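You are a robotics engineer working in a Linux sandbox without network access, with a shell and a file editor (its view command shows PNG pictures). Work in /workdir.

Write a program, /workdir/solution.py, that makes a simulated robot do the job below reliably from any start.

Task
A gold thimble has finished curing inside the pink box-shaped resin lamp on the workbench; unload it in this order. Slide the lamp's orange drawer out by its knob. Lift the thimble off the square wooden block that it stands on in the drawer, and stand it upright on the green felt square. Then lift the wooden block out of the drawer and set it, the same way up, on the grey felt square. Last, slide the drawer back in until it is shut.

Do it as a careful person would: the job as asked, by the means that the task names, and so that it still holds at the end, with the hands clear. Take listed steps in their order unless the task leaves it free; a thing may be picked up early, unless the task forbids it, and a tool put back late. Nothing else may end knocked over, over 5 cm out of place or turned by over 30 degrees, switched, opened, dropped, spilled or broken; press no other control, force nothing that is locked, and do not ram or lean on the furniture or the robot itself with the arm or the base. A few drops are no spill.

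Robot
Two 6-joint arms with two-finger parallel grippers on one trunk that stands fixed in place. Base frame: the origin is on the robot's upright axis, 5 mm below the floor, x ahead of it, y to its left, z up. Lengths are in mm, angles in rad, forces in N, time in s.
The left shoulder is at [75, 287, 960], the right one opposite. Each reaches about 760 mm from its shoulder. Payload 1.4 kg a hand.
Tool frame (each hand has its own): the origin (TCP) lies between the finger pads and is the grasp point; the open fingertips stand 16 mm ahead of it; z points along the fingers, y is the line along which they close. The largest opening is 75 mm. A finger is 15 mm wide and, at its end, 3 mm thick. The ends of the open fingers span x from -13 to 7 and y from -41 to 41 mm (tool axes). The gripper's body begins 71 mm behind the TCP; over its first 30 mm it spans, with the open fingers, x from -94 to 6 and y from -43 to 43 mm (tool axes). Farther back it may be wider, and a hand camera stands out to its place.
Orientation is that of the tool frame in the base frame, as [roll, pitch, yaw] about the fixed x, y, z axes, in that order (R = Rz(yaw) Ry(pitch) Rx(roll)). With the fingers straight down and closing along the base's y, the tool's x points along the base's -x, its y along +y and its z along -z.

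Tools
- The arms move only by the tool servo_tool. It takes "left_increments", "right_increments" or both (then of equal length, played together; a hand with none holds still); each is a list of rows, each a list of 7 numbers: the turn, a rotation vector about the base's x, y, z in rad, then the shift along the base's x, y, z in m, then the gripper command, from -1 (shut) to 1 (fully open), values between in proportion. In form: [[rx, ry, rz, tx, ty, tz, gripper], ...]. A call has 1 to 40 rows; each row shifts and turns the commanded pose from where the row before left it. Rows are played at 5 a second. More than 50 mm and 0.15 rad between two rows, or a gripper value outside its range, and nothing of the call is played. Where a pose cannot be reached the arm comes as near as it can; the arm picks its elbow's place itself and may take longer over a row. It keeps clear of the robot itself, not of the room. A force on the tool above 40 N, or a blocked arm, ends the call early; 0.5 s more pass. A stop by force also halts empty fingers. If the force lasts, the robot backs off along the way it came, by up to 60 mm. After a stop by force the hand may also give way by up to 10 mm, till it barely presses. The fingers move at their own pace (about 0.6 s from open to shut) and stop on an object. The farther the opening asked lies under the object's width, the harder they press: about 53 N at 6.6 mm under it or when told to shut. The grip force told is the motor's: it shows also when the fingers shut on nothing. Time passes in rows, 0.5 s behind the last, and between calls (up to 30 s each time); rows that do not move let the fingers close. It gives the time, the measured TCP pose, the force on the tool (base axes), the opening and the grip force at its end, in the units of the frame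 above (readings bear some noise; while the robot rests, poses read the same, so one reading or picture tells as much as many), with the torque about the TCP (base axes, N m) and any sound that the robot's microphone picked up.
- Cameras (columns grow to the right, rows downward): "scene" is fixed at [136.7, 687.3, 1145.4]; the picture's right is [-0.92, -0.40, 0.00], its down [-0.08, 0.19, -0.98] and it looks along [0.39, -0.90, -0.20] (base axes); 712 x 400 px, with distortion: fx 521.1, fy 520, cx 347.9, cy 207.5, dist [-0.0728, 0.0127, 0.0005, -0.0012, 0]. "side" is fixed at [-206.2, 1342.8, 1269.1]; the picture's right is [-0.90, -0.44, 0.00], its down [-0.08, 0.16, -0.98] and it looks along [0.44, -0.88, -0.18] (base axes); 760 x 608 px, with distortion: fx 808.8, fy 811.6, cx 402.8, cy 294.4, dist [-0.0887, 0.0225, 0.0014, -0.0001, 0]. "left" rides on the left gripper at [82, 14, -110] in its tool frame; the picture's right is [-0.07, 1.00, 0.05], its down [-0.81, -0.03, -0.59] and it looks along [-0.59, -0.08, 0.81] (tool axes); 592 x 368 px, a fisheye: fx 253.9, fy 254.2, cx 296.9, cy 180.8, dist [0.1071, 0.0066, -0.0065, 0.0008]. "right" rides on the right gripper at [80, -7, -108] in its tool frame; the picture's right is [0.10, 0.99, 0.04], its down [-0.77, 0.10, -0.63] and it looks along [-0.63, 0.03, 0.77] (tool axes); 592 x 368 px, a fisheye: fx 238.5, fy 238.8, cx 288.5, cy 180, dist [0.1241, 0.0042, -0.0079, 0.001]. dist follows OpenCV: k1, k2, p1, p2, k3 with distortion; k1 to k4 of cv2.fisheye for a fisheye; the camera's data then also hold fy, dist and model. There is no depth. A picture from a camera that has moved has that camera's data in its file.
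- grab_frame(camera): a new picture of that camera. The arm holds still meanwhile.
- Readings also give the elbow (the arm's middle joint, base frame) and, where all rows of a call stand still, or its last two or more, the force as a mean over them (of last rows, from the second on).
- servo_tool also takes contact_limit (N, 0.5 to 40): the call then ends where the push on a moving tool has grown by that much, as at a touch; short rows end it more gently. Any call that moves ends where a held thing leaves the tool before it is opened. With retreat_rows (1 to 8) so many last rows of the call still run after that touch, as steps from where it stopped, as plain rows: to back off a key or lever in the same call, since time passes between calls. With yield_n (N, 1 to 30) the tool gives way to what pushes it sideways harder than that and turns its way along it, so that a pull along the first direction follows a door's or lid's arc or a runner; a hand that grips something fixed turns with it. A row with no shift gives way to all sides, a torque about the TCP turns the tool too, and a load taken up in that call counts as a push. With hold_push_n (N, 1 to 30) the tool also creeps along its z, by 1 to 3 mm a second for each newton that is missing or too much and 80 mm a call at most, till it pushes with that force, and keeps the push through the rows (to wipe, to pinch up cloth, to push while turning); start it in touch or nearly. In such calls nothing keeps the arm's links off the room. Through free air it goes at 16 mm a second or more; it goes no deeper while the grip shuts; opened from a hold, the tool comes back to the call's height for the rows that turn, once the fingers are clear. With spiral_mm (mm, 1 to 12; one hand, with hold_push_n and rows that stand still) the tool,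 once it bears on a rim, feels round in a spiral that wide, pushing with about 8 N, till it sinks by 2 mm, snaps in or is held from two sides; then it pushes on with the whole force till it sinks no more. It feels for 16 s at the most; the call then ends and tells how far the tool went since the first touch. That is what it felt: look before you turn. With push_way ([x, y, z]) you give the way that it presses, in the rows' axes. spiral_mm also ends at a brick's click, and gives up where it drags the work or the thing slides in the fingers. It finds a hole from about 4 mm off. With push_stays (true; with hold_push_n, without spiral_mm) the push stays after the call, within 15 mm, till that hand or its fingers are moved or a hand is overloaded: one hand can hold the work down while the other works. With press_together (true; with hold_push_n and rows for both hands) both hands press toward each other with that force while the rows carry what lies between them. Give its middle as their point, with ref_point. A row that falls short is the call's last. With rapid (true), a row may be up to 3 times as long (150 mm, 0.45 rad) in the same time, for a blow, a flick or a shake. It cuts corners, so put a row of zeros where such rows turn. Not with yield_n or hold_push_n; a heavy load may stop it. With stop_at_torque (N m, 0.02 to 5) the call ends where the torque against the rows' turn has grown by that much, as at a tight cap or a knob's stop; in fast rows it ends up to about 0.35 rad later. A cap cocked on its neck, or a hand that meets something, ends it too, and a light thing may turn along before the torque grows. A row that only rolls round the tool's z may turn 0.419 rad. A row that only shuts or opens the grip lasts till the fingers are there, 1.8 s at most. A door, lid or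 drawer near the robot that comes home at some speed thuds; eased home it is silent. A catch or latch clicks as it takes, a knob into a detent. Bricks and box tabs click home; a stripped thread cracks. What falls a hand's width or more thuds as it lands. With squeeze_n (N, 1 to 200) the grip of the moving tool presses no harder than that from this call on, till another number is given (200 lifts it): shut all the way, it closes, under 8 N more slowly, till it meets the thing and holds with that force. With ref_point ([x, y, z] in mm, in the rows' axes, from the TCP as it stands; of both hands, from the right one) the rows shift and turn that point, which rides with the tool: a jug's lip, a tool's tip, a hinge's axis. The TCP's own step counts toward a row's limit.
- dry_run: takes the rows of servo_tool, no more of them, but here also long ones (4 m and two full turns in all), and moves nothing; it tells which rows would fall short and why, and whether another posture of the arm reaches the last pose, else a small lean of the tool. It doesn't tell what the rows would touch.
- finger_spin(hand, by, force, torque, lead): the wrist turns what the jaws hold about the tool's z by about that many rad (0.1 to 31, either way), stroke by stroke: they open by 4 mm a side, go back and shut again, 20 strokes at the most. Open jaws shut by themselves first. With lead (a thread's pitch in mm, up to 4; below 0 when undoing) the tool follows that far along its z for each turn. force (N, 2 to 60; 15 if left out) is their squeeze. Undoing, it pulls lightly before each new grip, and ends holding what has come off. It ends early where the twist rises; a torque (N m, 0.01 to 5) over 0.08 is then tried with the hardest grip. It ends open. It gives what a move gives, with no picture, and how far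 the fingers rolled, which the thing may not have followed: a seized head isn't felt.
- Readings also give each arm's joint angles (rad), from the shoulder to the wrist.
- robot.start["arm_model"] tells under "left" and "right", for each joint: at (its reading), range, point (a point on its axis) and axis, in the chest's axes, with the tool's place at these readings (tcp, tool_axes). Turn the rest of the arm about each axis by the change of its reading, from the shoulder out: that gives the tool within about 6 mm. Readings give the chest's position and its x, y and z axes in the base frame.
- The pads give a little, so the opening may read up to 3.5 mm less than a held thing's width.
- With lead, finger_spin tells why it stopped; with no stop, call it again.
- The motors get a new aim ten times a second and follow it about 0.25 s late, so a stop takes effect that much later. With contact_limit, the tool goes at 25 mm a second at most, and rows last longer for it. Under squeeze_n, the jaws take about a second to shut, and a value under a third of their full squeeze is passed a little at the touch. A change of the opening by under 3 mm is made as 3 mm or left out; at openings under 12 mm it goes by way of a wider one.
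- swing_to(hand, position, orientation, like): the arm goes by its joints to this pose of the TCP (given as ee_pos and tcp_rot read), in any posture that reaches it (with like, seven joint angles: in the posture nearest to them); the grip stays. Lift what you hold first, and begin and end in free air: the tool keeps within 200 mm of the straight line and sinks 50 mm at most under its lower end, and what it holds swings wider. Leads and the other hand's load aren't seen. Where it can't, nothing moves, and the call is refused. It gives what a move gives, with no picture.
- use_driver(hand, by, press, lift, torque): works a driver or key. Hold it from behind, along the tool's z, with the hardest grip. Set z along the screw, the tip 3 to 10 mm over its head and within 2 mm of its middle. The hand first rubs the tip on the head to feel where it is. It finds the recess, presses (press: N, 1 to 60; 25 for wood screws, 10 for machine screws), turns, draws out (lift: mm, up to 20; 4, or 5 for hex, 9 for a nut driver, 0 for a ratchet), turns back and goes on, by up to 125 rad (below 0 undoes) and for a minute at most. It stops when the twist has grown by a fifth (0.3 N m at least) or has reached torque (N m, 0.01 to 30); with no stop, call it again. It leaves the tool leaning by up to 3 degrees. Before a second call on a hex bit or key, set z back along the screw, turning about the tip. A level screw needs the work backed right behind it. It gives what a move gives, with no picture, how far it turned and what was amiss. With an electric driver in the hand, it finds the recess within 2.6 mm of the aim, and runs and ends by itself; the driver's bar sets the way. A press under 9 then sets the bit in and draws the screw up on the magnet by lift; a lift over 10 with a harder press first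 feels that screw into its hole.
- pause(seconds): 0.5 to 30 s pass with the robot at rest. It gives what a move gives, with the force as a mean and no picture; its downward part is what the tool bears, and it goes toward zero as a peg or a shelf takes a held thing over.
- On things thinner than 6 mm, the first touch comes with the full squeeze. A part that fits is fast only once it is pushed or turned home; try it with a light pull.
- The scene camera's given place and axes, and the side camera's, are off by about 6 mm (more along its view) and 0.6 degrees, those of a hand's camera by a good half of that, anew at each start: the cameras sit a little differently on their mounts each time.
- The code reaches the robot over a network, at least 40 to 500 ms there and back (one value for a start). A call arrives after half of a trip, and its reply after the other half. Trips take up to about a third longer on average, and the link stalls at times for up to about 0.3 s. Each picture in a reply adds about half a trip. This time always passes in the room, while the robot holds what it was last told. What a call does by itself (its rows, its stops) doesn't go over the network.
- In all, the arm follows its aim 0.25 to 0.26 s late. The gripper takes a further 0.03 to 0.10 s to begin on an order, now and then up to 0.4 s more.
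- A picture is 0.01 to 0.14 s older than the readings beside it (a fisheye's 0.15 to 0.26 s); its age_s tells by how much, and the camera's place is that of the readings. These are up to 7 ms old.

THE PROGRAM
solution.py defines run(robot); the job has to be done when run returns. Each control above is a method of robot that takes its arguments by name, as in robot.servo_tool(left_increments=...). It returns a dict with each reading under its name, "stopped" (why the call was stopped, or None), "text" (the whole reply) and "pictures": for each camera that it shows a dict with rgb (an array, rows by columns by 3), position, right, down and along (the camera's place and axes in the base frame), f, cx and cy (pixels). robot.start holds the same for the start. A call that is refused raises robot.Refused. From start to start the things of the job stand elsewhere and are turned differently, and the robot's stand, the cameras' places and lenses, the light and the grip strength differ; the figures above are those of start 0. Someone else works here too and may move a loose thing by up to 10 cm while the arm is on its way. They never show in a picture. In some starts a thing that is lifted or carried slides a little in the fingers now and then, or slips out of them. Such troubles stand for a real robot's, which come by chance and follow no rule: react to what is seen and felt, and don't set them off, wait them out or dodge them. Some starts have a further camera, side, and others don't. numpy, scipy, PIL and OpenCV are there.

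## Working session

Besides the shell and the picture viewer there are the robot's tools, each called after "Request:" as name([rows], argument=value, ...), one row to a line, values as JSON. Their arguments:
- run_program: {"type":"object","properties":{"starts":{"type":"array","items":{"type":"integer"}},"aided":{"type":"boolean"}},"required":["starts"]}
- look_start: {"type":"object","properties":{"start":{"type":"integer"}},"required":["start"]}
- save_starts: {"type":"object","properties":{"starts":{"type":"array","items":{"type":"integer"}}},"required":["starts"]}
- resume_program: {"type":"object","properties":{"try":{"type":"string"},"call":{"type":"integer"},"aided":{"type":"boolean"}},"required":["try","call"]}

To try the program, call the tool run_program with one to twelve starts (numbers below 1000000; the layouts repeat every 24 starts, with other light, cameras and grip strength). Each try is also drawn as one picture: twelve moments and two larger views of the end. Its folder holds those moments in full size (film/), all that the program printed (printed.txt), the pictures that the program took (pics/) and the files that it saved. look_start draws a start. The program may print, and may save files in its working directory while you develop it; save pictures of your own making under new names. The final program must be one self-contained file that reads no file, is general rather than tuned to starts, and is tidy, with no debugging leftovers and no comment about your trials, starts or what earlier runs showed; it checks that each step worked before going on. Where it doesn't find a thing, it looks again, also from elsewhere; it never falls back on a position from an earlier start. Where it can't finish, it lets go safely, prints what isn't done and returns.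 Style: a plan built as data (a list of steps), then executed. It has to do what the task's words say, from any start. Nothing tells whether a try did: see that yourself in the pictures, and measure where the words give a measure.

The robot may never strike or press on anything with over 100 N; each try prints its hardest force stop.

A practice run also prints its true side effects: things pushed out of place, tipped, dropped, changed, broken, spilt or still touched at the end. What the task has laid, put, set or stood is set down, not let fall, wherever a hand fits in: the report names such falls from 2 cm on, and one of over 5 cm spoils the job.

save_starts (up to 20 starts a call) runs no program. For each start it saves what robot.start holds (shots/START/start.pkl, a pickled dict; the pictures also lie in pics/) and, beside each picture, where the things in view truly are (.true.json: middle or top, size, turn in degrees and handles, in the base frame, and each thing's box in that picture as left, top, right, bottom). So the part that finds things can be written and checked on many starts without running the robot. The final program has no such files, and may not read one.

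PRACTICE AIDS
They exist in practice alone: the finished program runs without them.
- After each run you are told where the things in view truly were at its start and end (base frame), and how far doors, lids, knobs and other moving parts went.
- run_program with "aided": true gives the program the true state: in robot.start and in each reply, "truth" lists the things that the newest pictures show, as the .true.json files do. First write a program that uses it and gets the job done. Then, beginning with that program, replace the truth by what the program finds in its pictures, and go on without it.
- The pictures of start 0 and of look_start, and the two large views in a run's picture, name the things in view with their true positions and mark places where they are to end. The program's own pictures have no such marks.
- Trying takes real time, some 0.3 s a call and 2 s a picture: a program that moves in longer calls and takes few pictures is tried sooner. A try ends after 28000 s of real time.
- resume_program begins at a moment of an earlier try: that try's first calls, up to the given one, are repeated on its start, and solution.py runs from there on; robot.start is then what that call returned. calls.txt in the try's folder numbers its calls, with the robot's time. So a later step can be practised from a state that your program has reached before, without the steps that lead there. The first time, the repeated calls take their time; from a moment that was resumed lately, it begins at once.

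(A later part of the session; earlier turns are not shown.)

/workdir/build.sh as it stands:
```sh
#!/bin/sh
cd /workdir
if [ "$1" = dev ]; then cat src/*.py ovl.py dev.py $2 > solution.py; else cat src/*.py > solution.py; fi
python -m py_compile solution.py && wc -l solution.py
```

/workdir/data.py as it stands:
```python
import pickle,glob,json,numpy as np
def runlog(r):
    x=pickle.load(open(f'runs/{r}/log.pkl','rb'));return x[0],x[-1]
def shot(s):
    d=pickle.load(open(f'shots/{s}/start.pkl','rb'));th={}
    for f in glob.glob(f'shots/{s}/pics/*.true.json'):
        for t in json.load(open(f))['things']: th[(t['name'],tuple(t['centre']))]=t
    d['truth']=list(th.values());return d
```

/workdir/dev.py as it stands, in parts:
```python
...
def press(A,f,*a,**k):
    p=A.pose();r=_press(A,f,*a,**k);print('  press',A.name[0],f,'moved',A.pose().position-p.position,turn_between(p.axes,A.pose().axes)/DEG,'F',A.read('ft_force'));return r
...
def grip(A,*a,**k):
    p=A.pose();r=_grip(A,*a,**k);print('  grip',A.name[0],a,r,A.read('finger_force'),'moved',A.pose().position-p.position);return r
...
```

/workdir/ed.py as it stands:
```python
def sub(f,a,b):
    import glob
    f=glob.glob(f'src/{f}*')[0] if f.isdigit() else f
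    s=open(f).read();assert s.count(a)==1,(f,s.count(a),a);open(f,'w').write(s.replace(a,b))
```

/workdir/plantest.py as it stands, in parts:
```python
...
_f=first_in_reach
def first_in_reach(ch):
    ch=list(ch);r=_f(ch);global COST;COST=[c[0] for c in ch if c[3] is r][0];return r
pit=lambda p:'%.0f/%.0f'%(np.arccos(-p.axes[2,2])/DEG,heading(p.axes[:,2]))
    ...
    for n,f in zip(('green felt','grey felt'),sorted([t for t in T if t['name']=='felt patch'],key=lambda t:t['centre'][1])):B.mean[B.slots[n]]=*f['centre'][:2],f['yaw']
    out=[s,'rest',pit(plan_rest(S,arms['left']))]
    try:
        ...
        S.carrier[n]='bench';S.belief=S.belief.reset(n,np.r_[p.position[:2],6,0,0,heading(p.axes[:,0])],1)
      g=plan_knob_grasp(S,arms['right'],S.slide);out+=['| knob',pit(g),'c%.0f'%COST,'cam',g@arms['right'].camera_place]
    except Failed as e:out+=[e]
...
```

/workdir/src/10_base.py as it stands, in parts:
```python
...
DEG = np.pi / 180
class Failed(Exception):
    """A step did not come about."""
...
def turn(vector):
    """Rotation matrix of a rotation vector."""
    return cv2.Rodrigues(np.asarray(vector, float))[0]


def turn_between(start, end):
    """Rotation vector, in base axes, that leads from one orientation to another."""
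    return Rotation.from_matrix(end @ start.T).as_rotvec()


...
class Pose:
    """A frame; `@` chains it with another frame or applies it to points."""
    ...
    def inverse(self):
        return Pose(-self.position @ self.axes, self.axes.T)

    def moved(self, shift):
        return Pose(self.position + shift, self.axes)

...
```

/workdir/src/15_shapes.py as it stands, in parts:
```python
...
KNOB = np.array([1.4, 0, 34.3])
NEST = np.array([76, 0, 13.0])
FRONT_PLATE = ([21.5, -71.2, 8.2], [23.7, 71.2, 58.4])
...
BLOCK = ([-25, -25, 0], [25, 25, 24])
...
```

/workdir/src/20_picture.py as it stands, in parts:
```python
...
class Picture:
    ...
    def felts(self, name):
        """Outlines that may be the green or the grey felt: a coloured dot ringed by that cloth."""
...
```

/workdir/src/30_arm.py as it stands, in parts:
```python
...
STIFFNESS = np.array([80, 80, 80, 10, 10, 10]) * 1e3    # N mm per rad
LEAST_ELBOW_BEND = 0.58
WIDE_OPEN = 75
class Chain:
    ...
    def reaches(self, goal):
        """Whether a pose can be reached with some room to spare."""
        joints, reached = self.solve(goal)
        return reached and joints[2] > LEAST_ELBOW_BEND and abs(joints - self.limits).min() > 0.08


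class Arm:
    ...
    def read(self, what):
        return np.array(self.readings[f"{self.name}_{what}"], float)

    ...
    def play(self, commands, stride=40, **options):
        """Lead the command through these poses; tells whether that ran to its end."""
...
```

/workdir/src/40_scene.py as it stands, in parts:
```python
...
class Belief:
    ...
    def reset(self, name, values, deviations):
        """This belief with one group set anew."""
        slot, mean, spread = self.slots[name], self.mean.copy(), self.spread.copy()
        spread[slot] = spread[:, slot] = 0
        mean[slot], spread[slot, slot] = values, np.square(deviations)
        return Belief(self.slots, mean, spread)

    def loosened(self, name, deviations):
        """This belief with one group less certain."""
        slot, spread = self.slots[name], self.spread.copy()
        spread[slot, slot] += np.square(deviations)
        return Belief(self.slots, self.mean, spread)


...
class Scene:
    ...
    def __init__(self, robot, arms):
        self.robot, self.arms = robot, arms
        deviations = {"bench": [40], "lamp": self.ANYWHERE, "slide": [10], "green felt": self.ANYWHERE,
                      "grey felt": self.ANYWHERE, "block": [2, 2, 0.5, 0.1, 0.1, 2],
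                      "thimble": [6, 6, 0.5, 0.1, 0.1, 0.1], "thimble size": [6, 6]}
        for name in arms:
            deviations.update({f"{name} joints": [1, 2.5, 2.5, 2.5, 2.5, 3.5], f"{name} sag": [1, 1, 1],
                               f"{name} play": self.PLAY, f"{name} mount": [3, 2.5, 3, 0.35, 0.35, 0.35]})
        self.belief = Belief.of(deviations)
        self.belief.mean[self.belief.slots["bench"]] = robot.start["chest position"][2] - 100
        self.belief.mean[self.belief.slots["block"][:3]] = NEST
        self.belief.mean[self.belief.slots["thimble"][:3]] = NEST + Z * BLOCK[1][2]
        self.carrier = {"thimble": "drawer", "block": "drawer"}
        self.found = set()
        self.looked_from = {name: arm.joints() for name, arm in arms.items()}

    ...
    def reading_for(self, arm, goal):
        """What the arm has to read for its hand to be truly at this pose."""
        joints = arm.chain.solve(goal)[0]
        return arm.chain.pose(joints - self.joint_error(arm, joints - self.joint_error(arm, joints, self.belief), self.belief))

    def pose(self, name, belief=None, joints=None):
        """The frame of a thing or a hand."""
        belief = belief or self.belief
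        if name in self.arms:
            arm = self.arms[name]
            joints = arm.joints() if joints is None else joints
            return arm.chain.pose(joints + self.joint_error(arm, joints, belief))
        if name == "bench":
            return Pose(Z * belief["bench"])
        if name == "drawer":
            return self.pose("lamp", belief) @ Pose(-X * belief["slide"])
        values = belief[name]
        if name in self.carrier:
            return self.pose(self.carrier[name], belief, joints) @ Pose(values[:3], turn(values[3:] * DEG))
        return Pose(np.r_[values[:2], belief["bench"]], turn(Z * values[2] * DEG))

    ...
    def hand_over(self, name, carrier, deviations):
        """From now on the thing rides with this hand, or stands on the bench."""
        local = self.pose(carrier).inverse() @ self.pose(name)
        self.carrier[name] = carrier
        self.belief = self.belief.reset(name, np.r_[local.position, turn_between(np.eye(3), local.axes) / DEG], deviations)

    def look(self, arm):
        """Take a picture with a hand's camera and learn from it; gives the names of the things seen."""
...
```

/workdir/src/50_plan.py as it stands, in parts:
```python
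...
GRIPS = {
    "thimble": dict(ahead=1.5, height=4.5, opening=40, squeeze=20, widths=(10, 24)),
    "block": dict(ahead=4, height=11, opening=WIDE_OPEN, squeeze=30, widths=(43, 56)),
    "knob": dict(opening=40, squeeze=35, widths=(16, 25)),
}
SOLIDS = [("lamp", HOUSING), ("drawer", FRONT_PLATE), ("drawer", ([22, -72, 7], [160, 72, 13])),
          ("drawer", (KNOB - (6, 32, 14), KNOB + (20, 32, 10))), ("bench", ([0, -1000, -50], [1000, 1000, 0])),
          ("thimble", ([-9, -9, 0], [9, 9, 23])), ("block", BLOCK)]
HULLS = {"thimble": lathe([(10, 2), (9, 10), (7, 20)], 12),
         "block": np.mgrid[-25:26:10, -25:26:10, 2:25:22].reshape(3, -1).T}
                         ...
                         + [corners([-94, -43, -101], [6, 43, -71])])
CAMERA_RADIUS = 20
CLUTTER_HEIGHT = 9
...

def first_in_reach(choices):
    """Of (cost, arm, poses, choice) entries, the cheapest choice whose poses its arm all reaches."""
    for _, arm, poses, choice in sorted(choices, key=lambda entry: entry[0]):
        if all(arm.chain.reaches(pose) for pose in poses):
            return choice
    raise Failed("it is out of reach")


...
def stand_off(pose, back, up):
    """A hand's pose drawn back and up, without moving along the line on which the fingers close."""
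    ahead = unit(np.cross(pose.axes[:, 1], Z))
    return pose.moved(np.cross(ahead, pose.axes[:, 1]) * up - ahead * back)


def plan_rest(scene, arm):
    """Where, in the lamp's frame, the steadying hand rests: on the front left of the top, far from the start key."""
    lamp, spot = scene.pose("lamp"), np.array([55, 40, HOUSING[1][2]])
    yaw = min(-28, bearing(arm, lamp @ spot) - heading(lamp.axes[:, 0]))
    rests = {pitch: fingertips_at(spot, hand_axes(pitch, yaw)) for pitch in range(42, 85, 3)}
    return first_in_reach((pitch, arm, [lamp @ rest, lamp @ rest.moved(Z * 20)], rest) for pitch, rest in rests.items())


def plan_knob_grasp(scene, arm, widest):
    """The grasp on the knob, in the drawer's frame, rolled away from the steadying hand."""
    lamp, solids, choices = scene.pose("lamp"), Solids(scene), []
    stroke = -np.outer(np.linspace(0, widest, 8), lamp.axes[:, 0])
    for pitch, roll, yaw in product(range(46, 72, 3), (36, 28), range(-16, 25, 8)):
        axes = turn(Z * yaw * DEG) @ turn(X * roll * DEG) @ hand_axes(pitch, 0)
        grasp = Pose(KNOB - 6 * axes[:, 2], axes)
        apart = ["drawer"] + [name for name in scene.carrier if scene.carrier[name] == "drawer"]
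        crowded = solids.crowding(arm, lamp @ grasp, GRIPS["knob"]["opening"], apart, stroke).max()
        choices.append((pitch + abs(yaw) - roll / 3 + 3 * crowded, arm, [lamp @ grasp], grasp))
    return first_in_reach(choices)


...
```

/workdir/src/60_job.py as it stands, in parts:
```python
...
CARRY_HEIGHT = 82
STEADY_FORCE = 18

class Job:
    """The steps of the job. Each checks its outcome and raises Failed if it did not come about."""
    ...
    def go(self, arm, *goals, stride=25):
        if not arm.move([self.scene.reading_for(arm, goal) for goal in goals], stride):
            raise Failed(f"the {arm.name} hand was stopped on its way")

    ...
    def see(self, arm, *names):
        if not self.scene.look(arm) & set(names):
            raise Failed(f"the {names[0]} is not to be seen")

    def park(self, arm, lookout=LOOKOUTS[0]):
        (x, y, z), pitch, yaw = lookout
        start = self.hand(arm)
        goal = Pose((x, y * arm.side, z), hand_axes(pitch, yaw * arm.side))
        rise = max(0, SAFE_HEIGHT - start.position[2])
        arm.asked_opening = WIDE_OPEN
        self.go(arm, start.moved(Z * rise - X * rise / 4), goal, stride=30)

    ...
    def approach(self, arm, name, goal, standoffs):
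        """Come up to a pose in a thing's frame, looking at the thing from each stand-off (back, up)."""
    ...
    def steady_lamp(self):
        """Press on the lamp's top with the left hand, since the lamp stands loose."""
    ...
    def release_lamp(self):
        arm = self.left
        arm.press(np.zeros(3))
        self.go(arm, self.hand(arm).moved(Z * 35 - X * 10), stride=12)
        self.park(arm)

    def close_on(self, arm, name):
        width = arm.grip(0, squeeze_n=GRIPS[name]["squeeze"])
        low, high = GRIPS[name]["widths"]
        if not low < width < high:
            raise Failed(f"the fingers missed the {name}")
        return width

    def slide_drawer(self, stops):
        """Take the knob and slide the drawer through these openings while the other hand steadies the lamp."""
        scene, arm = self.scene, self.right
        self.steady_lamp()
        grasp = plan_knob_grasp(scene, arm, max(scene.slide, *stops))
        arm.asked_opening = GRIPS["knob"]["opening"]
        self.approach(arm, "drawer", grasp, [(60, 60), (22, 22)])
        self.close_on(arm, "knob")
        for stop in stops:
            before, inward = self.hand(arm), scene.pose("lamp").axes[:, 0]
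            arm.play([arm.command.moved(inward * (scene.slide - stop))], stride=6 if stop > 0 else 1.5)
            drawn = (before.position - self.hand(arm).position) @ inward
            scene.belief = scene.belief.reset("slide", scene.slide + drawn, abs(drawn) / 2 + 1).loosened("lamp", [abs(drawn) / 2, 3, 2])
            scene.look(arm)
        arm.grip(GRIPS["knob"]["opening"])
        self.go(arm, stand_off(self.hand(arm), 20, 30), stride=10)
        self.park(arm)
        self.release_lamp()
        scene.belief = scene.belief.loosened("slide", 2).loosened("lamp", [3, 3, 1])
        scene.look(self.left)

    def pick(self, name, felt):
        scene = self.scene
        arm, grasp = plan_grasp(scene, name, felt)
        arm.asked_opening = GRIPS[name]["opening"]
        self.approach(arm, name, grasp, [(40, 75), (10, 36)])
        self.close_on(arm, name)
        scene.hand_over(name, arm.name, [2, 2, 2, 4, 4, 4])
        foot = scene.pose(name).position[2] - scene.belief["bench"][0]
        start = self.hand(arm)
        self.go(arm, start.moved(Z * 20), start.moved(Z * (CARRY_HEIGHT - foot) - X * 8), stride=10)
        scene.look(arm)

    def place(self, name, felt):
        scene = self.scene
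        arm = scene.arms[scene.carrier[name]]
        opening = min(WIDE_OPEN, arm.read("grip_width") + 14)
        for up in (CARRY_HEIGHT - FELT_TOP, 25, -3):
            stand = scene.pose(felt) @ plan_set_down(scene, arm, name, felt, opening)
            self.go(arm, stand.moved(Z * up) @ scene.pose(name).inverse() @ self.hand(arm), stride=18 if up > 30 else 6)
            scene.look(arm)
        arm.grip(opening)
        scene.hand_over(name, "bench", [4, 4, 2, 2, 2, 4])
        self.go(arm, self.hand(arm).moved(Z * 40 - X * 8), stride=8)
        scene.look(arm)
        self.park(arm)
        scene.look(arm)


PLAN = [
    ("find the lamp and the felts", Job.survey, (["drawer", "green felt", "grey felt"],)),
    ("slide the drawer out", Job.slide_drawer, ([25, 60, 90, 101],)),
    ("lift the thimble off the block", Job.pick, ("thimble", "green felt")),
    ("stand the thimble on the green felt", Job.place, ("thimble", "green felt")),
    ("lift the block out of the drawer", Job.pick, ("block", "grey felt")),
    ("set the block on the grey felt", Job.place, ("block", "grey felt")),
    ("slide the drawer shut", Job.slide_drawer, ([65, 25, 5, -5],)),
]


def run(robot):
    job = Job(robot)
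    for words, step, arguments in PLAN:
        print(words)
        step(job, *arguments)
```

```bash
cd /workdir && cp -r src src_012 && cat > e1.py <<'E'
from ed import sub
sub('30','LEAST_ELBOW_BEND = 0.58','LEAST_ELBOW_BEND = 0.52')
sub('50','def first_in_reach(choices):','def first_in_reach(scene, choices):')
sub('50','arm.chain.reaches(pose) for','arm.chain.reaches(scene.reading_for(arm, pose)) for')
sub('50','''    return first_in_reach((pitch, arm, [lamp @ rest, lamp @ rest.moved(Z * 20)], rest) for pitch, rest in rests.items())''',
'''    choices = [(pitch, arm, [lamp @ rest, lamp @ rest.moved(Z * 20)], rest) for pitch, rest in rests.items()]
    return first_in_reach(choices)''')
sub('50','arm, [lamp @ grasp], grasp','arm, [lamp @ grasp.moved(X * 10)], grasp')
s=open('src/50_plan.py').read().replace('first_in_reach(choices)','first_in_reach(scene, choices)');open('src/50_plan.py','w').write(s)
# seats
sub('40','''        self.belief.mean[self.belief.slots["block"][:3]] = NEST
        self.belief.mean[self.belief.slots["thimble"][:3]] = NEST + Z * BLOCK[1][2]
        self.carrier = {"thimble": "drawer", "block": "drawer"}
''','''        self.carrier = {"thimble": "drawer", "block": "drawer"}
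        self.seat = {"thimble": Pose(NEST + Z * BLOCK[1][2]), "block": Pose(NEST)}
''')
sub('40','''            return self.pose(self.carrier[name], belief, joints) @ Pose(values[:3], turn(values[3:] * DEG))
''','''            seat, carrier = self.seat[name], self.pose(self.carrier[name], belief, joints)
            return carrier @ Pose(seat.position + values[:3], turn(values[3:] * DEG) @ seat.axes)
''')
sub('40','''        local = self.pose(carrier).inverse() @ self.pose(name)
        self.carrier[name] = carrier
        self.belief = self.belief.reset(name, np.r_[local.position, turn_between(np.eye(3), local.axes) / DEG], deviations)
''','''        self.seat[name] = self.pose(carrier).inverse() @ self.pose(name)
        self.carrier[name] = carrier
        self.belief = self.belief.reset(name, 0, deviations)
''')
s=open('src/60_job.py').read()
a=s.index('    def slide_drawer');b=s.index('    def pick')
s=s[:a]+'''    def stroke(self, length, stride):
        """Draw the held knob out by about this much and see how far the drawer has really gone."""
        scene, arm = self.scene, self.right
        slide, hand, lamp = scene.slide, self.hand(arm), scene.pose("lamp")
        if not arm.play([arm.command.moved(-length * lamp.axes[:, 0])], stride):
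            raise Failed("the hand was stopped while it moved the drawer")
        drawn = (hand.position - self.hand(arm).position) @ lamp.axes[:, 0]
        scene.belief = scene.belief.reset("slide", slide + drawn, abs(drawn) / 2 + 1)
        scene.belief = scene.belief.loosened("lamp", [abs(drawn) / 2, 3, 2])
        self.see(arm, "drawer")
        self.check_hold(arm, "knob")
        if np.linalg.norm(scene.pose("lamp").position - lamp.position) > 6:
            self.left.press(-Z * FIRM_FORCE)
        return abs(scene.slide - slide)

    def slide_to(self, opening):
        for count in range(10):
            way = opening - self.scene.slide
            if abs(way) < 2:
                return
            self.stroke(way if abs(way) < 22 else np.sign(way) * min(abs(way) - 10, 25 + 15 * count), stride=6)
        raise Failed("the drawer does not slide")

    def ease_home(self):
        """Push the nearly shut drawer slowly till it goes no farther."""
        for _ in range(4):
            gone = self.stroke(-5 - max(self.scene.slide, 0), stride=1.5)
            if self.scene.slide < 0 or gone < 0.7 and self.scene.slide < 2:
                return
        raise Failed("the drawer does not shut")

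    def slide_drawer(self, *openings):
        """Take the knob and slide the drawer to these openings while the other hand steadies the lamp."""
        scene, arm = self.scene, self.right
        self.steady_lamp()
        grasp = plan_knob_grasp(scene, arm, max(scene.slide, *openings))
        arm.asked_opening = GRIPS["knob"]["opening"]
        self.approach(arm, "drawer", grasp, [(60, 60), (22, 22)])
        self.close_on(arm, "knob")
        for opening in openings:
            self.slide_to(max(opening, 5))
            if opening == 0:
                self.ease_home()
        arm.grip(GRIPS["knob"]["opening"])
        self.go(arm, stand_off(self.hand(arm), 20, 30), stride=10)
        self.park(arm)
        self.release_lamp()
        scene.belief = scene.belief.loosened("slide", 2).loosened("lamp", [3, 3, 1])
        scene.look(self.left)

    def open_drawer(self):
        self.slide_drawer(FULLY_OUT, plan_opening(self.scene, FELTS.values()))

    def shut_drawer(self):
        self.slide_drawer(0)

    def transfer(self, name):
        felt = FELTS[name]
        opening = plan_opening(self.scene, [felt])
        if self.scene.slide > opening + 6:
            self.slide_drawer(opening)
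        self.pick(name, felt)
        self.place(name, felt)

    def let_go(self):
        for arm in (self.right, self.left):
            self.park(arm)
            self.scene.look(arm)

'''+s[b:]
s=s.replace('''    def close_on(self, arm, name):
        width = arm.grip(0, squeeze_n=GRIPS[name]["squeeze"])
        low, high = GRIPS[name]["widths"]
        if not low < width < high:
            raise Failed(f"the fingers missed the {name}")
        return width
''','''    def check_hold(self, arm, name):
        low, high = GRIPS[name]["widths"]
        if not low < arm.read("grip_width") < high:
            raise Failed(f"the {name} is not between the fingers")

    def close_on(self, arm, name):
        arm.grip(0, squeeze_n=GRIPS[name]["squeeze"])
        self.check_hold(arm, name)
''')
s=s.replace('''stride=18 if up > 30 else 6)
''','''stride=18 if up > 30 else 6)
            self.check_hold(arm, name)
''')
s=s[:s.index('PLAN = [')]+'''PLAN = [
    ("find the lamp and the felts", Job.survey, (["drawer", "green felt", "grey felt"],)),
    ("slide the drawer out", Job.open_drawer, ()),
    ("stand the thimble on the green felt", Job.transfer, ("thimble",)),
    ("set the block on the grey felt", Job.transfer, ("block",)),
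    ("slide the drawer shut", Job.shut_drawer, ()),
]


def run(robot):
    job = Job(robot)
    for words, step, arguments in PLAN:
        print(words)
        try:
            step(job, *arguments)
        except Failed as trouble:
            print("TROUBLE", trouble)
            job.let_go()
            return
'''
s=s.replace('STEADY_FORCE = 18','STEADY_FORCE, FIRM_FORCE = 18, 27')
open('src/60_job.py','w').write(s)
sub('50','def plan_rest(','''def plan_opening(scene, felts):
    """How far the drawer may stay out without hanging over these felts."""
    opening = FULLY_OUT
    for felt in felts:
        ahead, aside, _ = scene.pose("lamp").inverse() @ scene.pose(felt).position
        if abs(aside) < FRONT_PLATE[1][1] + 25:
            opening = min(opening, FRONT_PLATE[0][0] - ahead - 25)
    return max(opening, JUST_OUT)


def plan_rest(''')
sub('50','CAMERA_RADIUS = 20','FELTS = {"thimble": "green felt", "block": "grey felt"}\nJUST_OUT, FULLY_OUT = 88, 101\nCAMERA_RADIUS = 20')
sub('plantest.py','def first_in_reach(ch):\n    ch=list(ch);r=_f(ch)','def first_in_reach(S,ch):\n    ch=list(ch);r=_f(S,ch)')
sub('plantest.py',"    out=[s,'rest'","    B.mean[B.slots['slide']]=plan_opening(S,FELTS.values())\n    out=[s,'%.0f'%S.slide,*[(S.pose('lamp').inverse()@S.pose(f).position)[:2] for f in FELTS.values()],'rest'")
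sub('plantest.py',",'cam',g@arms['right'].camera_place",",'cam%.0f'%(g@arms['right'].camera_place)[2]")
E
python e1.py && python plantest.py | sed 's/  */ /g; s/\[ /[/g; s/\. / /g; s/\.\]/]/g'
```

```text
0 101 [-184 -173] [-112 152] rest 63/-28 | thi r 51/31 cr0 -> [0 0] 46/20 cr0 c5 | blo l 48/-0 cr0 -> [0 0] 48/-14 cr0 c0 | knob 56/30 c34 cam48 1.1s
1 101 [-163 -225] [-161 142] rest 48/-28 | thi r 39/26 cr0 -> [0 0] 39/10 cr0 c0 | blo l 39/-0 cr0 -> [0 0] 39/-24 cr0 c0 | knob 56/30 c34 cam49 0.9s
2 101 [-201 -172] [-89 103] rest 63/-28 | thi r 30/26 cr0 -> [0 0] 30/8 cr0 c0 | blo r 30/0 cr0 -> [-2 2] 30/49 cr0 c4 | knob 56/30 c34 cam45 0.9s
3 101 [-222 -131] [-127 111] rest 60/-28 | thi r 39/24 cr0 -> [0 0] 39/20 cr0 c0 | blo l 42/0 cr0 -> [0 0] 42/-27 cr0 c0 | knob 56/30 c34 cam45 1.0s
4 101 [-156 -199] [-99 100] rest 69/-28 | thi r 33/27 cr0 -> [0 0] 33/2 cr0 c0 | blo r 33/-0 cr0 -> [4 2] 33/48 cr0 c6 | knob 56/30 c34 cam46 0.9s
5 101 [-201 -241] [-180 117] rest 57/-28 | thi r 48/27 cr0 -> [0 0] 43/16 cr0 c5 | blo l 42/0 cr0 -> [0 0] 42/-16 cr0 c0 | knob 60/25 c53 cam30 1.1s
6 101 [-218 -247] [-104 195] rest 54/-28 | thi r 45/28 cr0 -> [0 0] 45/11 cr0 c0 | blo l 42/-0 cr0 -> [0 0] 42/-10 cr0 c0 | knob 56/30 c34 cam45 1.0s
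7 101 [-205 -204] [-145 141] rest 60/-28 | thi r 51/31 cr0 -> [0 0] 46/19 cr0 c5 | blo l 45/-0 cr0 -> [0 0] 45/-15 cr0 c0 | knob 56/30 c34 cam44 1.1s
8 101 [-190 -143] [-108 247] rest 60/-28 | thi r 48/23 cr0 -> [0 0] 48/20 cr0 c0 | blo l 51/-0 cr0 -> [0 0] 51/-7 cr1 c4 | knob 56/30 c34 cam49 1.1s
9 101 [-106 -44] [-210 134] rest 66/-28 | thi r 42/26 cr0 -> [-4 -1] 42/39 cr0 c6 | blo l 45/0 cr0 -> [0 0] 45/-28 cr0 c0 | knob 56/30 c35 cam48 1.1s
10 101 [-181 -156] [-113 220] rest 57/-28 | thi l 42/-27 cr0 -> [0 0] 42/-42 cr0 c0 | blo l 45/-0 cr0 -> [0 0] 45/-1 cr0 c0 | knob 55/6 c56 cam38 1.2s
11 101 [-128 -226] [-129 178] rest 66/-28 | thi r 57/22 cr0 -> [0 0] 47/11 cr0 c10 | blo l 54/-0 cr0 -> [0 0] 49/-12 cr0 c5 | knob 60/17 c48 cam36 1.3s
12 101 [-129 -202] [-90 101] rest 72/-28 | thi r 48/22 cr0 -> [0 0] 48/6 cr0 c0 | blo r 51/0 cr0 -> [-2 6] 51/19 cr0 c10 | knob 56/30 c34 cam46 1.2s
13 101 [-201 -246] [-109 206] rest 48/-28 | thi r 36/18 cr0 -> [0 0] 36/16 cr0 c0 | blo l 33/0 cr0 -> [0 0] 33/-6 cr0 c0 | knob 56/30 c34 cam45 0.9s
14 101 [-202 -140] [-122 234] rest 66/-28 | thi r 51/25 cr0 -> [0 0] 46/19 cr0 c5 | blo l 54/-6 cr3 -> [0 0] 49/-9 cr0 c5 | knob 56/30 c34 cam43 1.3s
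15 101 [-192 -144] [-200 121] rest 72/-28 | thi r 42/27 cr0 -> [0 0] 42/15 cr0 c0 | blo l 48/-0 cr0 -> [0 0] 48/-29 cr0 c0 | knob 56/30 c34 cam46 1.0s
16 89 [-93 -35] [-122 244] rest 57/-28 | thi r 48/24 cr0 -> [-10 -7] 48/28 cr0 c13 | blo l 51/-0 cr0 -> [0 0] 51/-8 cr0 c0 | knob 52/16 c45 cam47 1.1s
17 101 [-117 -21] [-138 131] rest 57/-28 | thi r 36/31 cr0 -> [-3 -6] 36/14 cr0 c8 | blo r 36/0 cr0 -> [0 0] 36/43 cr0 c0 | knob 52/24 c58 cam46 0.9s
18 101 [-150 -137] [-118 201] rest 57/-28 | thi r 45/32 cr0 -> [0 0] 45/23 cr0 c0 | blo l 45/0 cr0 -> [0 0] 45/-10 cr0 c0 | knob 56/30 c34 cam44 1.0s
19 88 [-90 -8] [-117 207] rest 60/-28 | thi l 48/-32 cr0 -> [-19 -3] 48/0 cr2 c27 | blo l 51/-6 cr0 -> [0 0] 46/-10 cr0 c5 | knob 55/22 c47 cam39 1.2s
20 101 [-206 -183] [-192 126] rest 54/-28 | thi r 33/26 cr0 -> [0 0] 33/13 cr0 c0 | blo l 36/-0 cr0 -> [0 0] 36/-32 cr0 c0 | knob 56/30 c34 cam47 0.8s
21 101 [-216 -148] [-105 29] rest 69/-28 | thi r 45/30 cr0 -> [0 0] 45/20 cr0 c0 | blo r 48/-0 cr0 -> [-31 10] 48/-13 cr0 c37 | knob 56/30 c34 cam43 1.1s
22 101 [-129 -198] [-163 115] rest 57/-28 | thi r 48/12 cr0 -> [0 0] 43/17 cr0 c5 | blo l 45/-0 cr0 -> [0 0] 45/-18 cr0 c0 | knob 58/27 c37 cam39 1.1s
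23 101 [-158 -230] [-144 110] rest 57/-28 | thi r 45/29 cr0 -> [0 0] 45/12 cr0 c0 | blo l 45/-0 cr0 -> [0 0] 45/-22 cr0 c0 | knob 56/30 c34 cam45 0.9s
```

```bash
cd /workdir && cat > e1.py <<'E'
from ed import sub
s=open('src/50_plan.py').read()
a=s.index('def plan_opening');b=s.index('def plan_rest')
s=s[:a]+'''def plan_opening(scene, names):
    """How far the drawer may stay out without being in the way of these things on their felts."""
    opening = FULLY_OUT
    for name, (low, high) in product(names, (FRONT_PLATE, KNOB_ROOM)):
        ahead, aside, _ = scene.pose("lamp").inverse() @ scene.pose(FELTS[name]).position
        radius = HULLS[name][:, 0].max() - 2
        if abs(aside) < high[1] + radius:
            opening = min(opening, low[0] - ahead - radius)
    return max(opening, JUST_OUT)


'''+s[b:]
s=s.replace('''("drawer", (KNOB - (6, 32, 14), KNOB + (20, 32, 10))),''','("drawer", KNOB_ROOM),').replace('SOLIDS = [','KNOB_ROOM = (KNOB - (6, 32, 14), KNOB + (20, 32, 10))\nSOLIDS = [')
open('src/50_plan.py','w').write(s)
sub('60','FELTS.values()','FELTS');sub('60','(self.scene, [felt])','(self.scene, [name])');sub('plantest.py','(S,FELTS.values())','(S,FELTS)')
E
python e1.py && python plantest.py | sed 's/  */ /g; s/\[ /[/g; s/\. / /g; s/\.\]/]/g' | grep -v '^[0-9]* 101'; ./build.sh dev
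```

```text
16 88 [-93 -35] [-122 244] rest 57/-28 | thi r 48/24 cr0 -> [-7 -8] 48/28 cr0 c11 | blo l 51/-0 cr0 -> [0 0] 51/-8 cr0 c0 | knob 52/24 c43 cam47 1.2s
19 88 [-90 -8] [-117 207] rest 60/-28 | thi l 48/-32 cr0 -> [-19 -3] 48/0 cr2 c27 | blo l 51/-6 cr0 -> [0 0] 46/-10 cr0 c5 | knob 55/22 c47 cam39 1.3s
21 88 [-216 -148] [-105 29] rest 69/-28 | thi r 45/29 cr0 -> [0 0] 45/20 cr0 c0 | blo r 51/-0 cr0 -> [-19 0] 51/-13 cr0 c25 | knob 56/30 c34 cam43 1.2s
1037 solution.py
```

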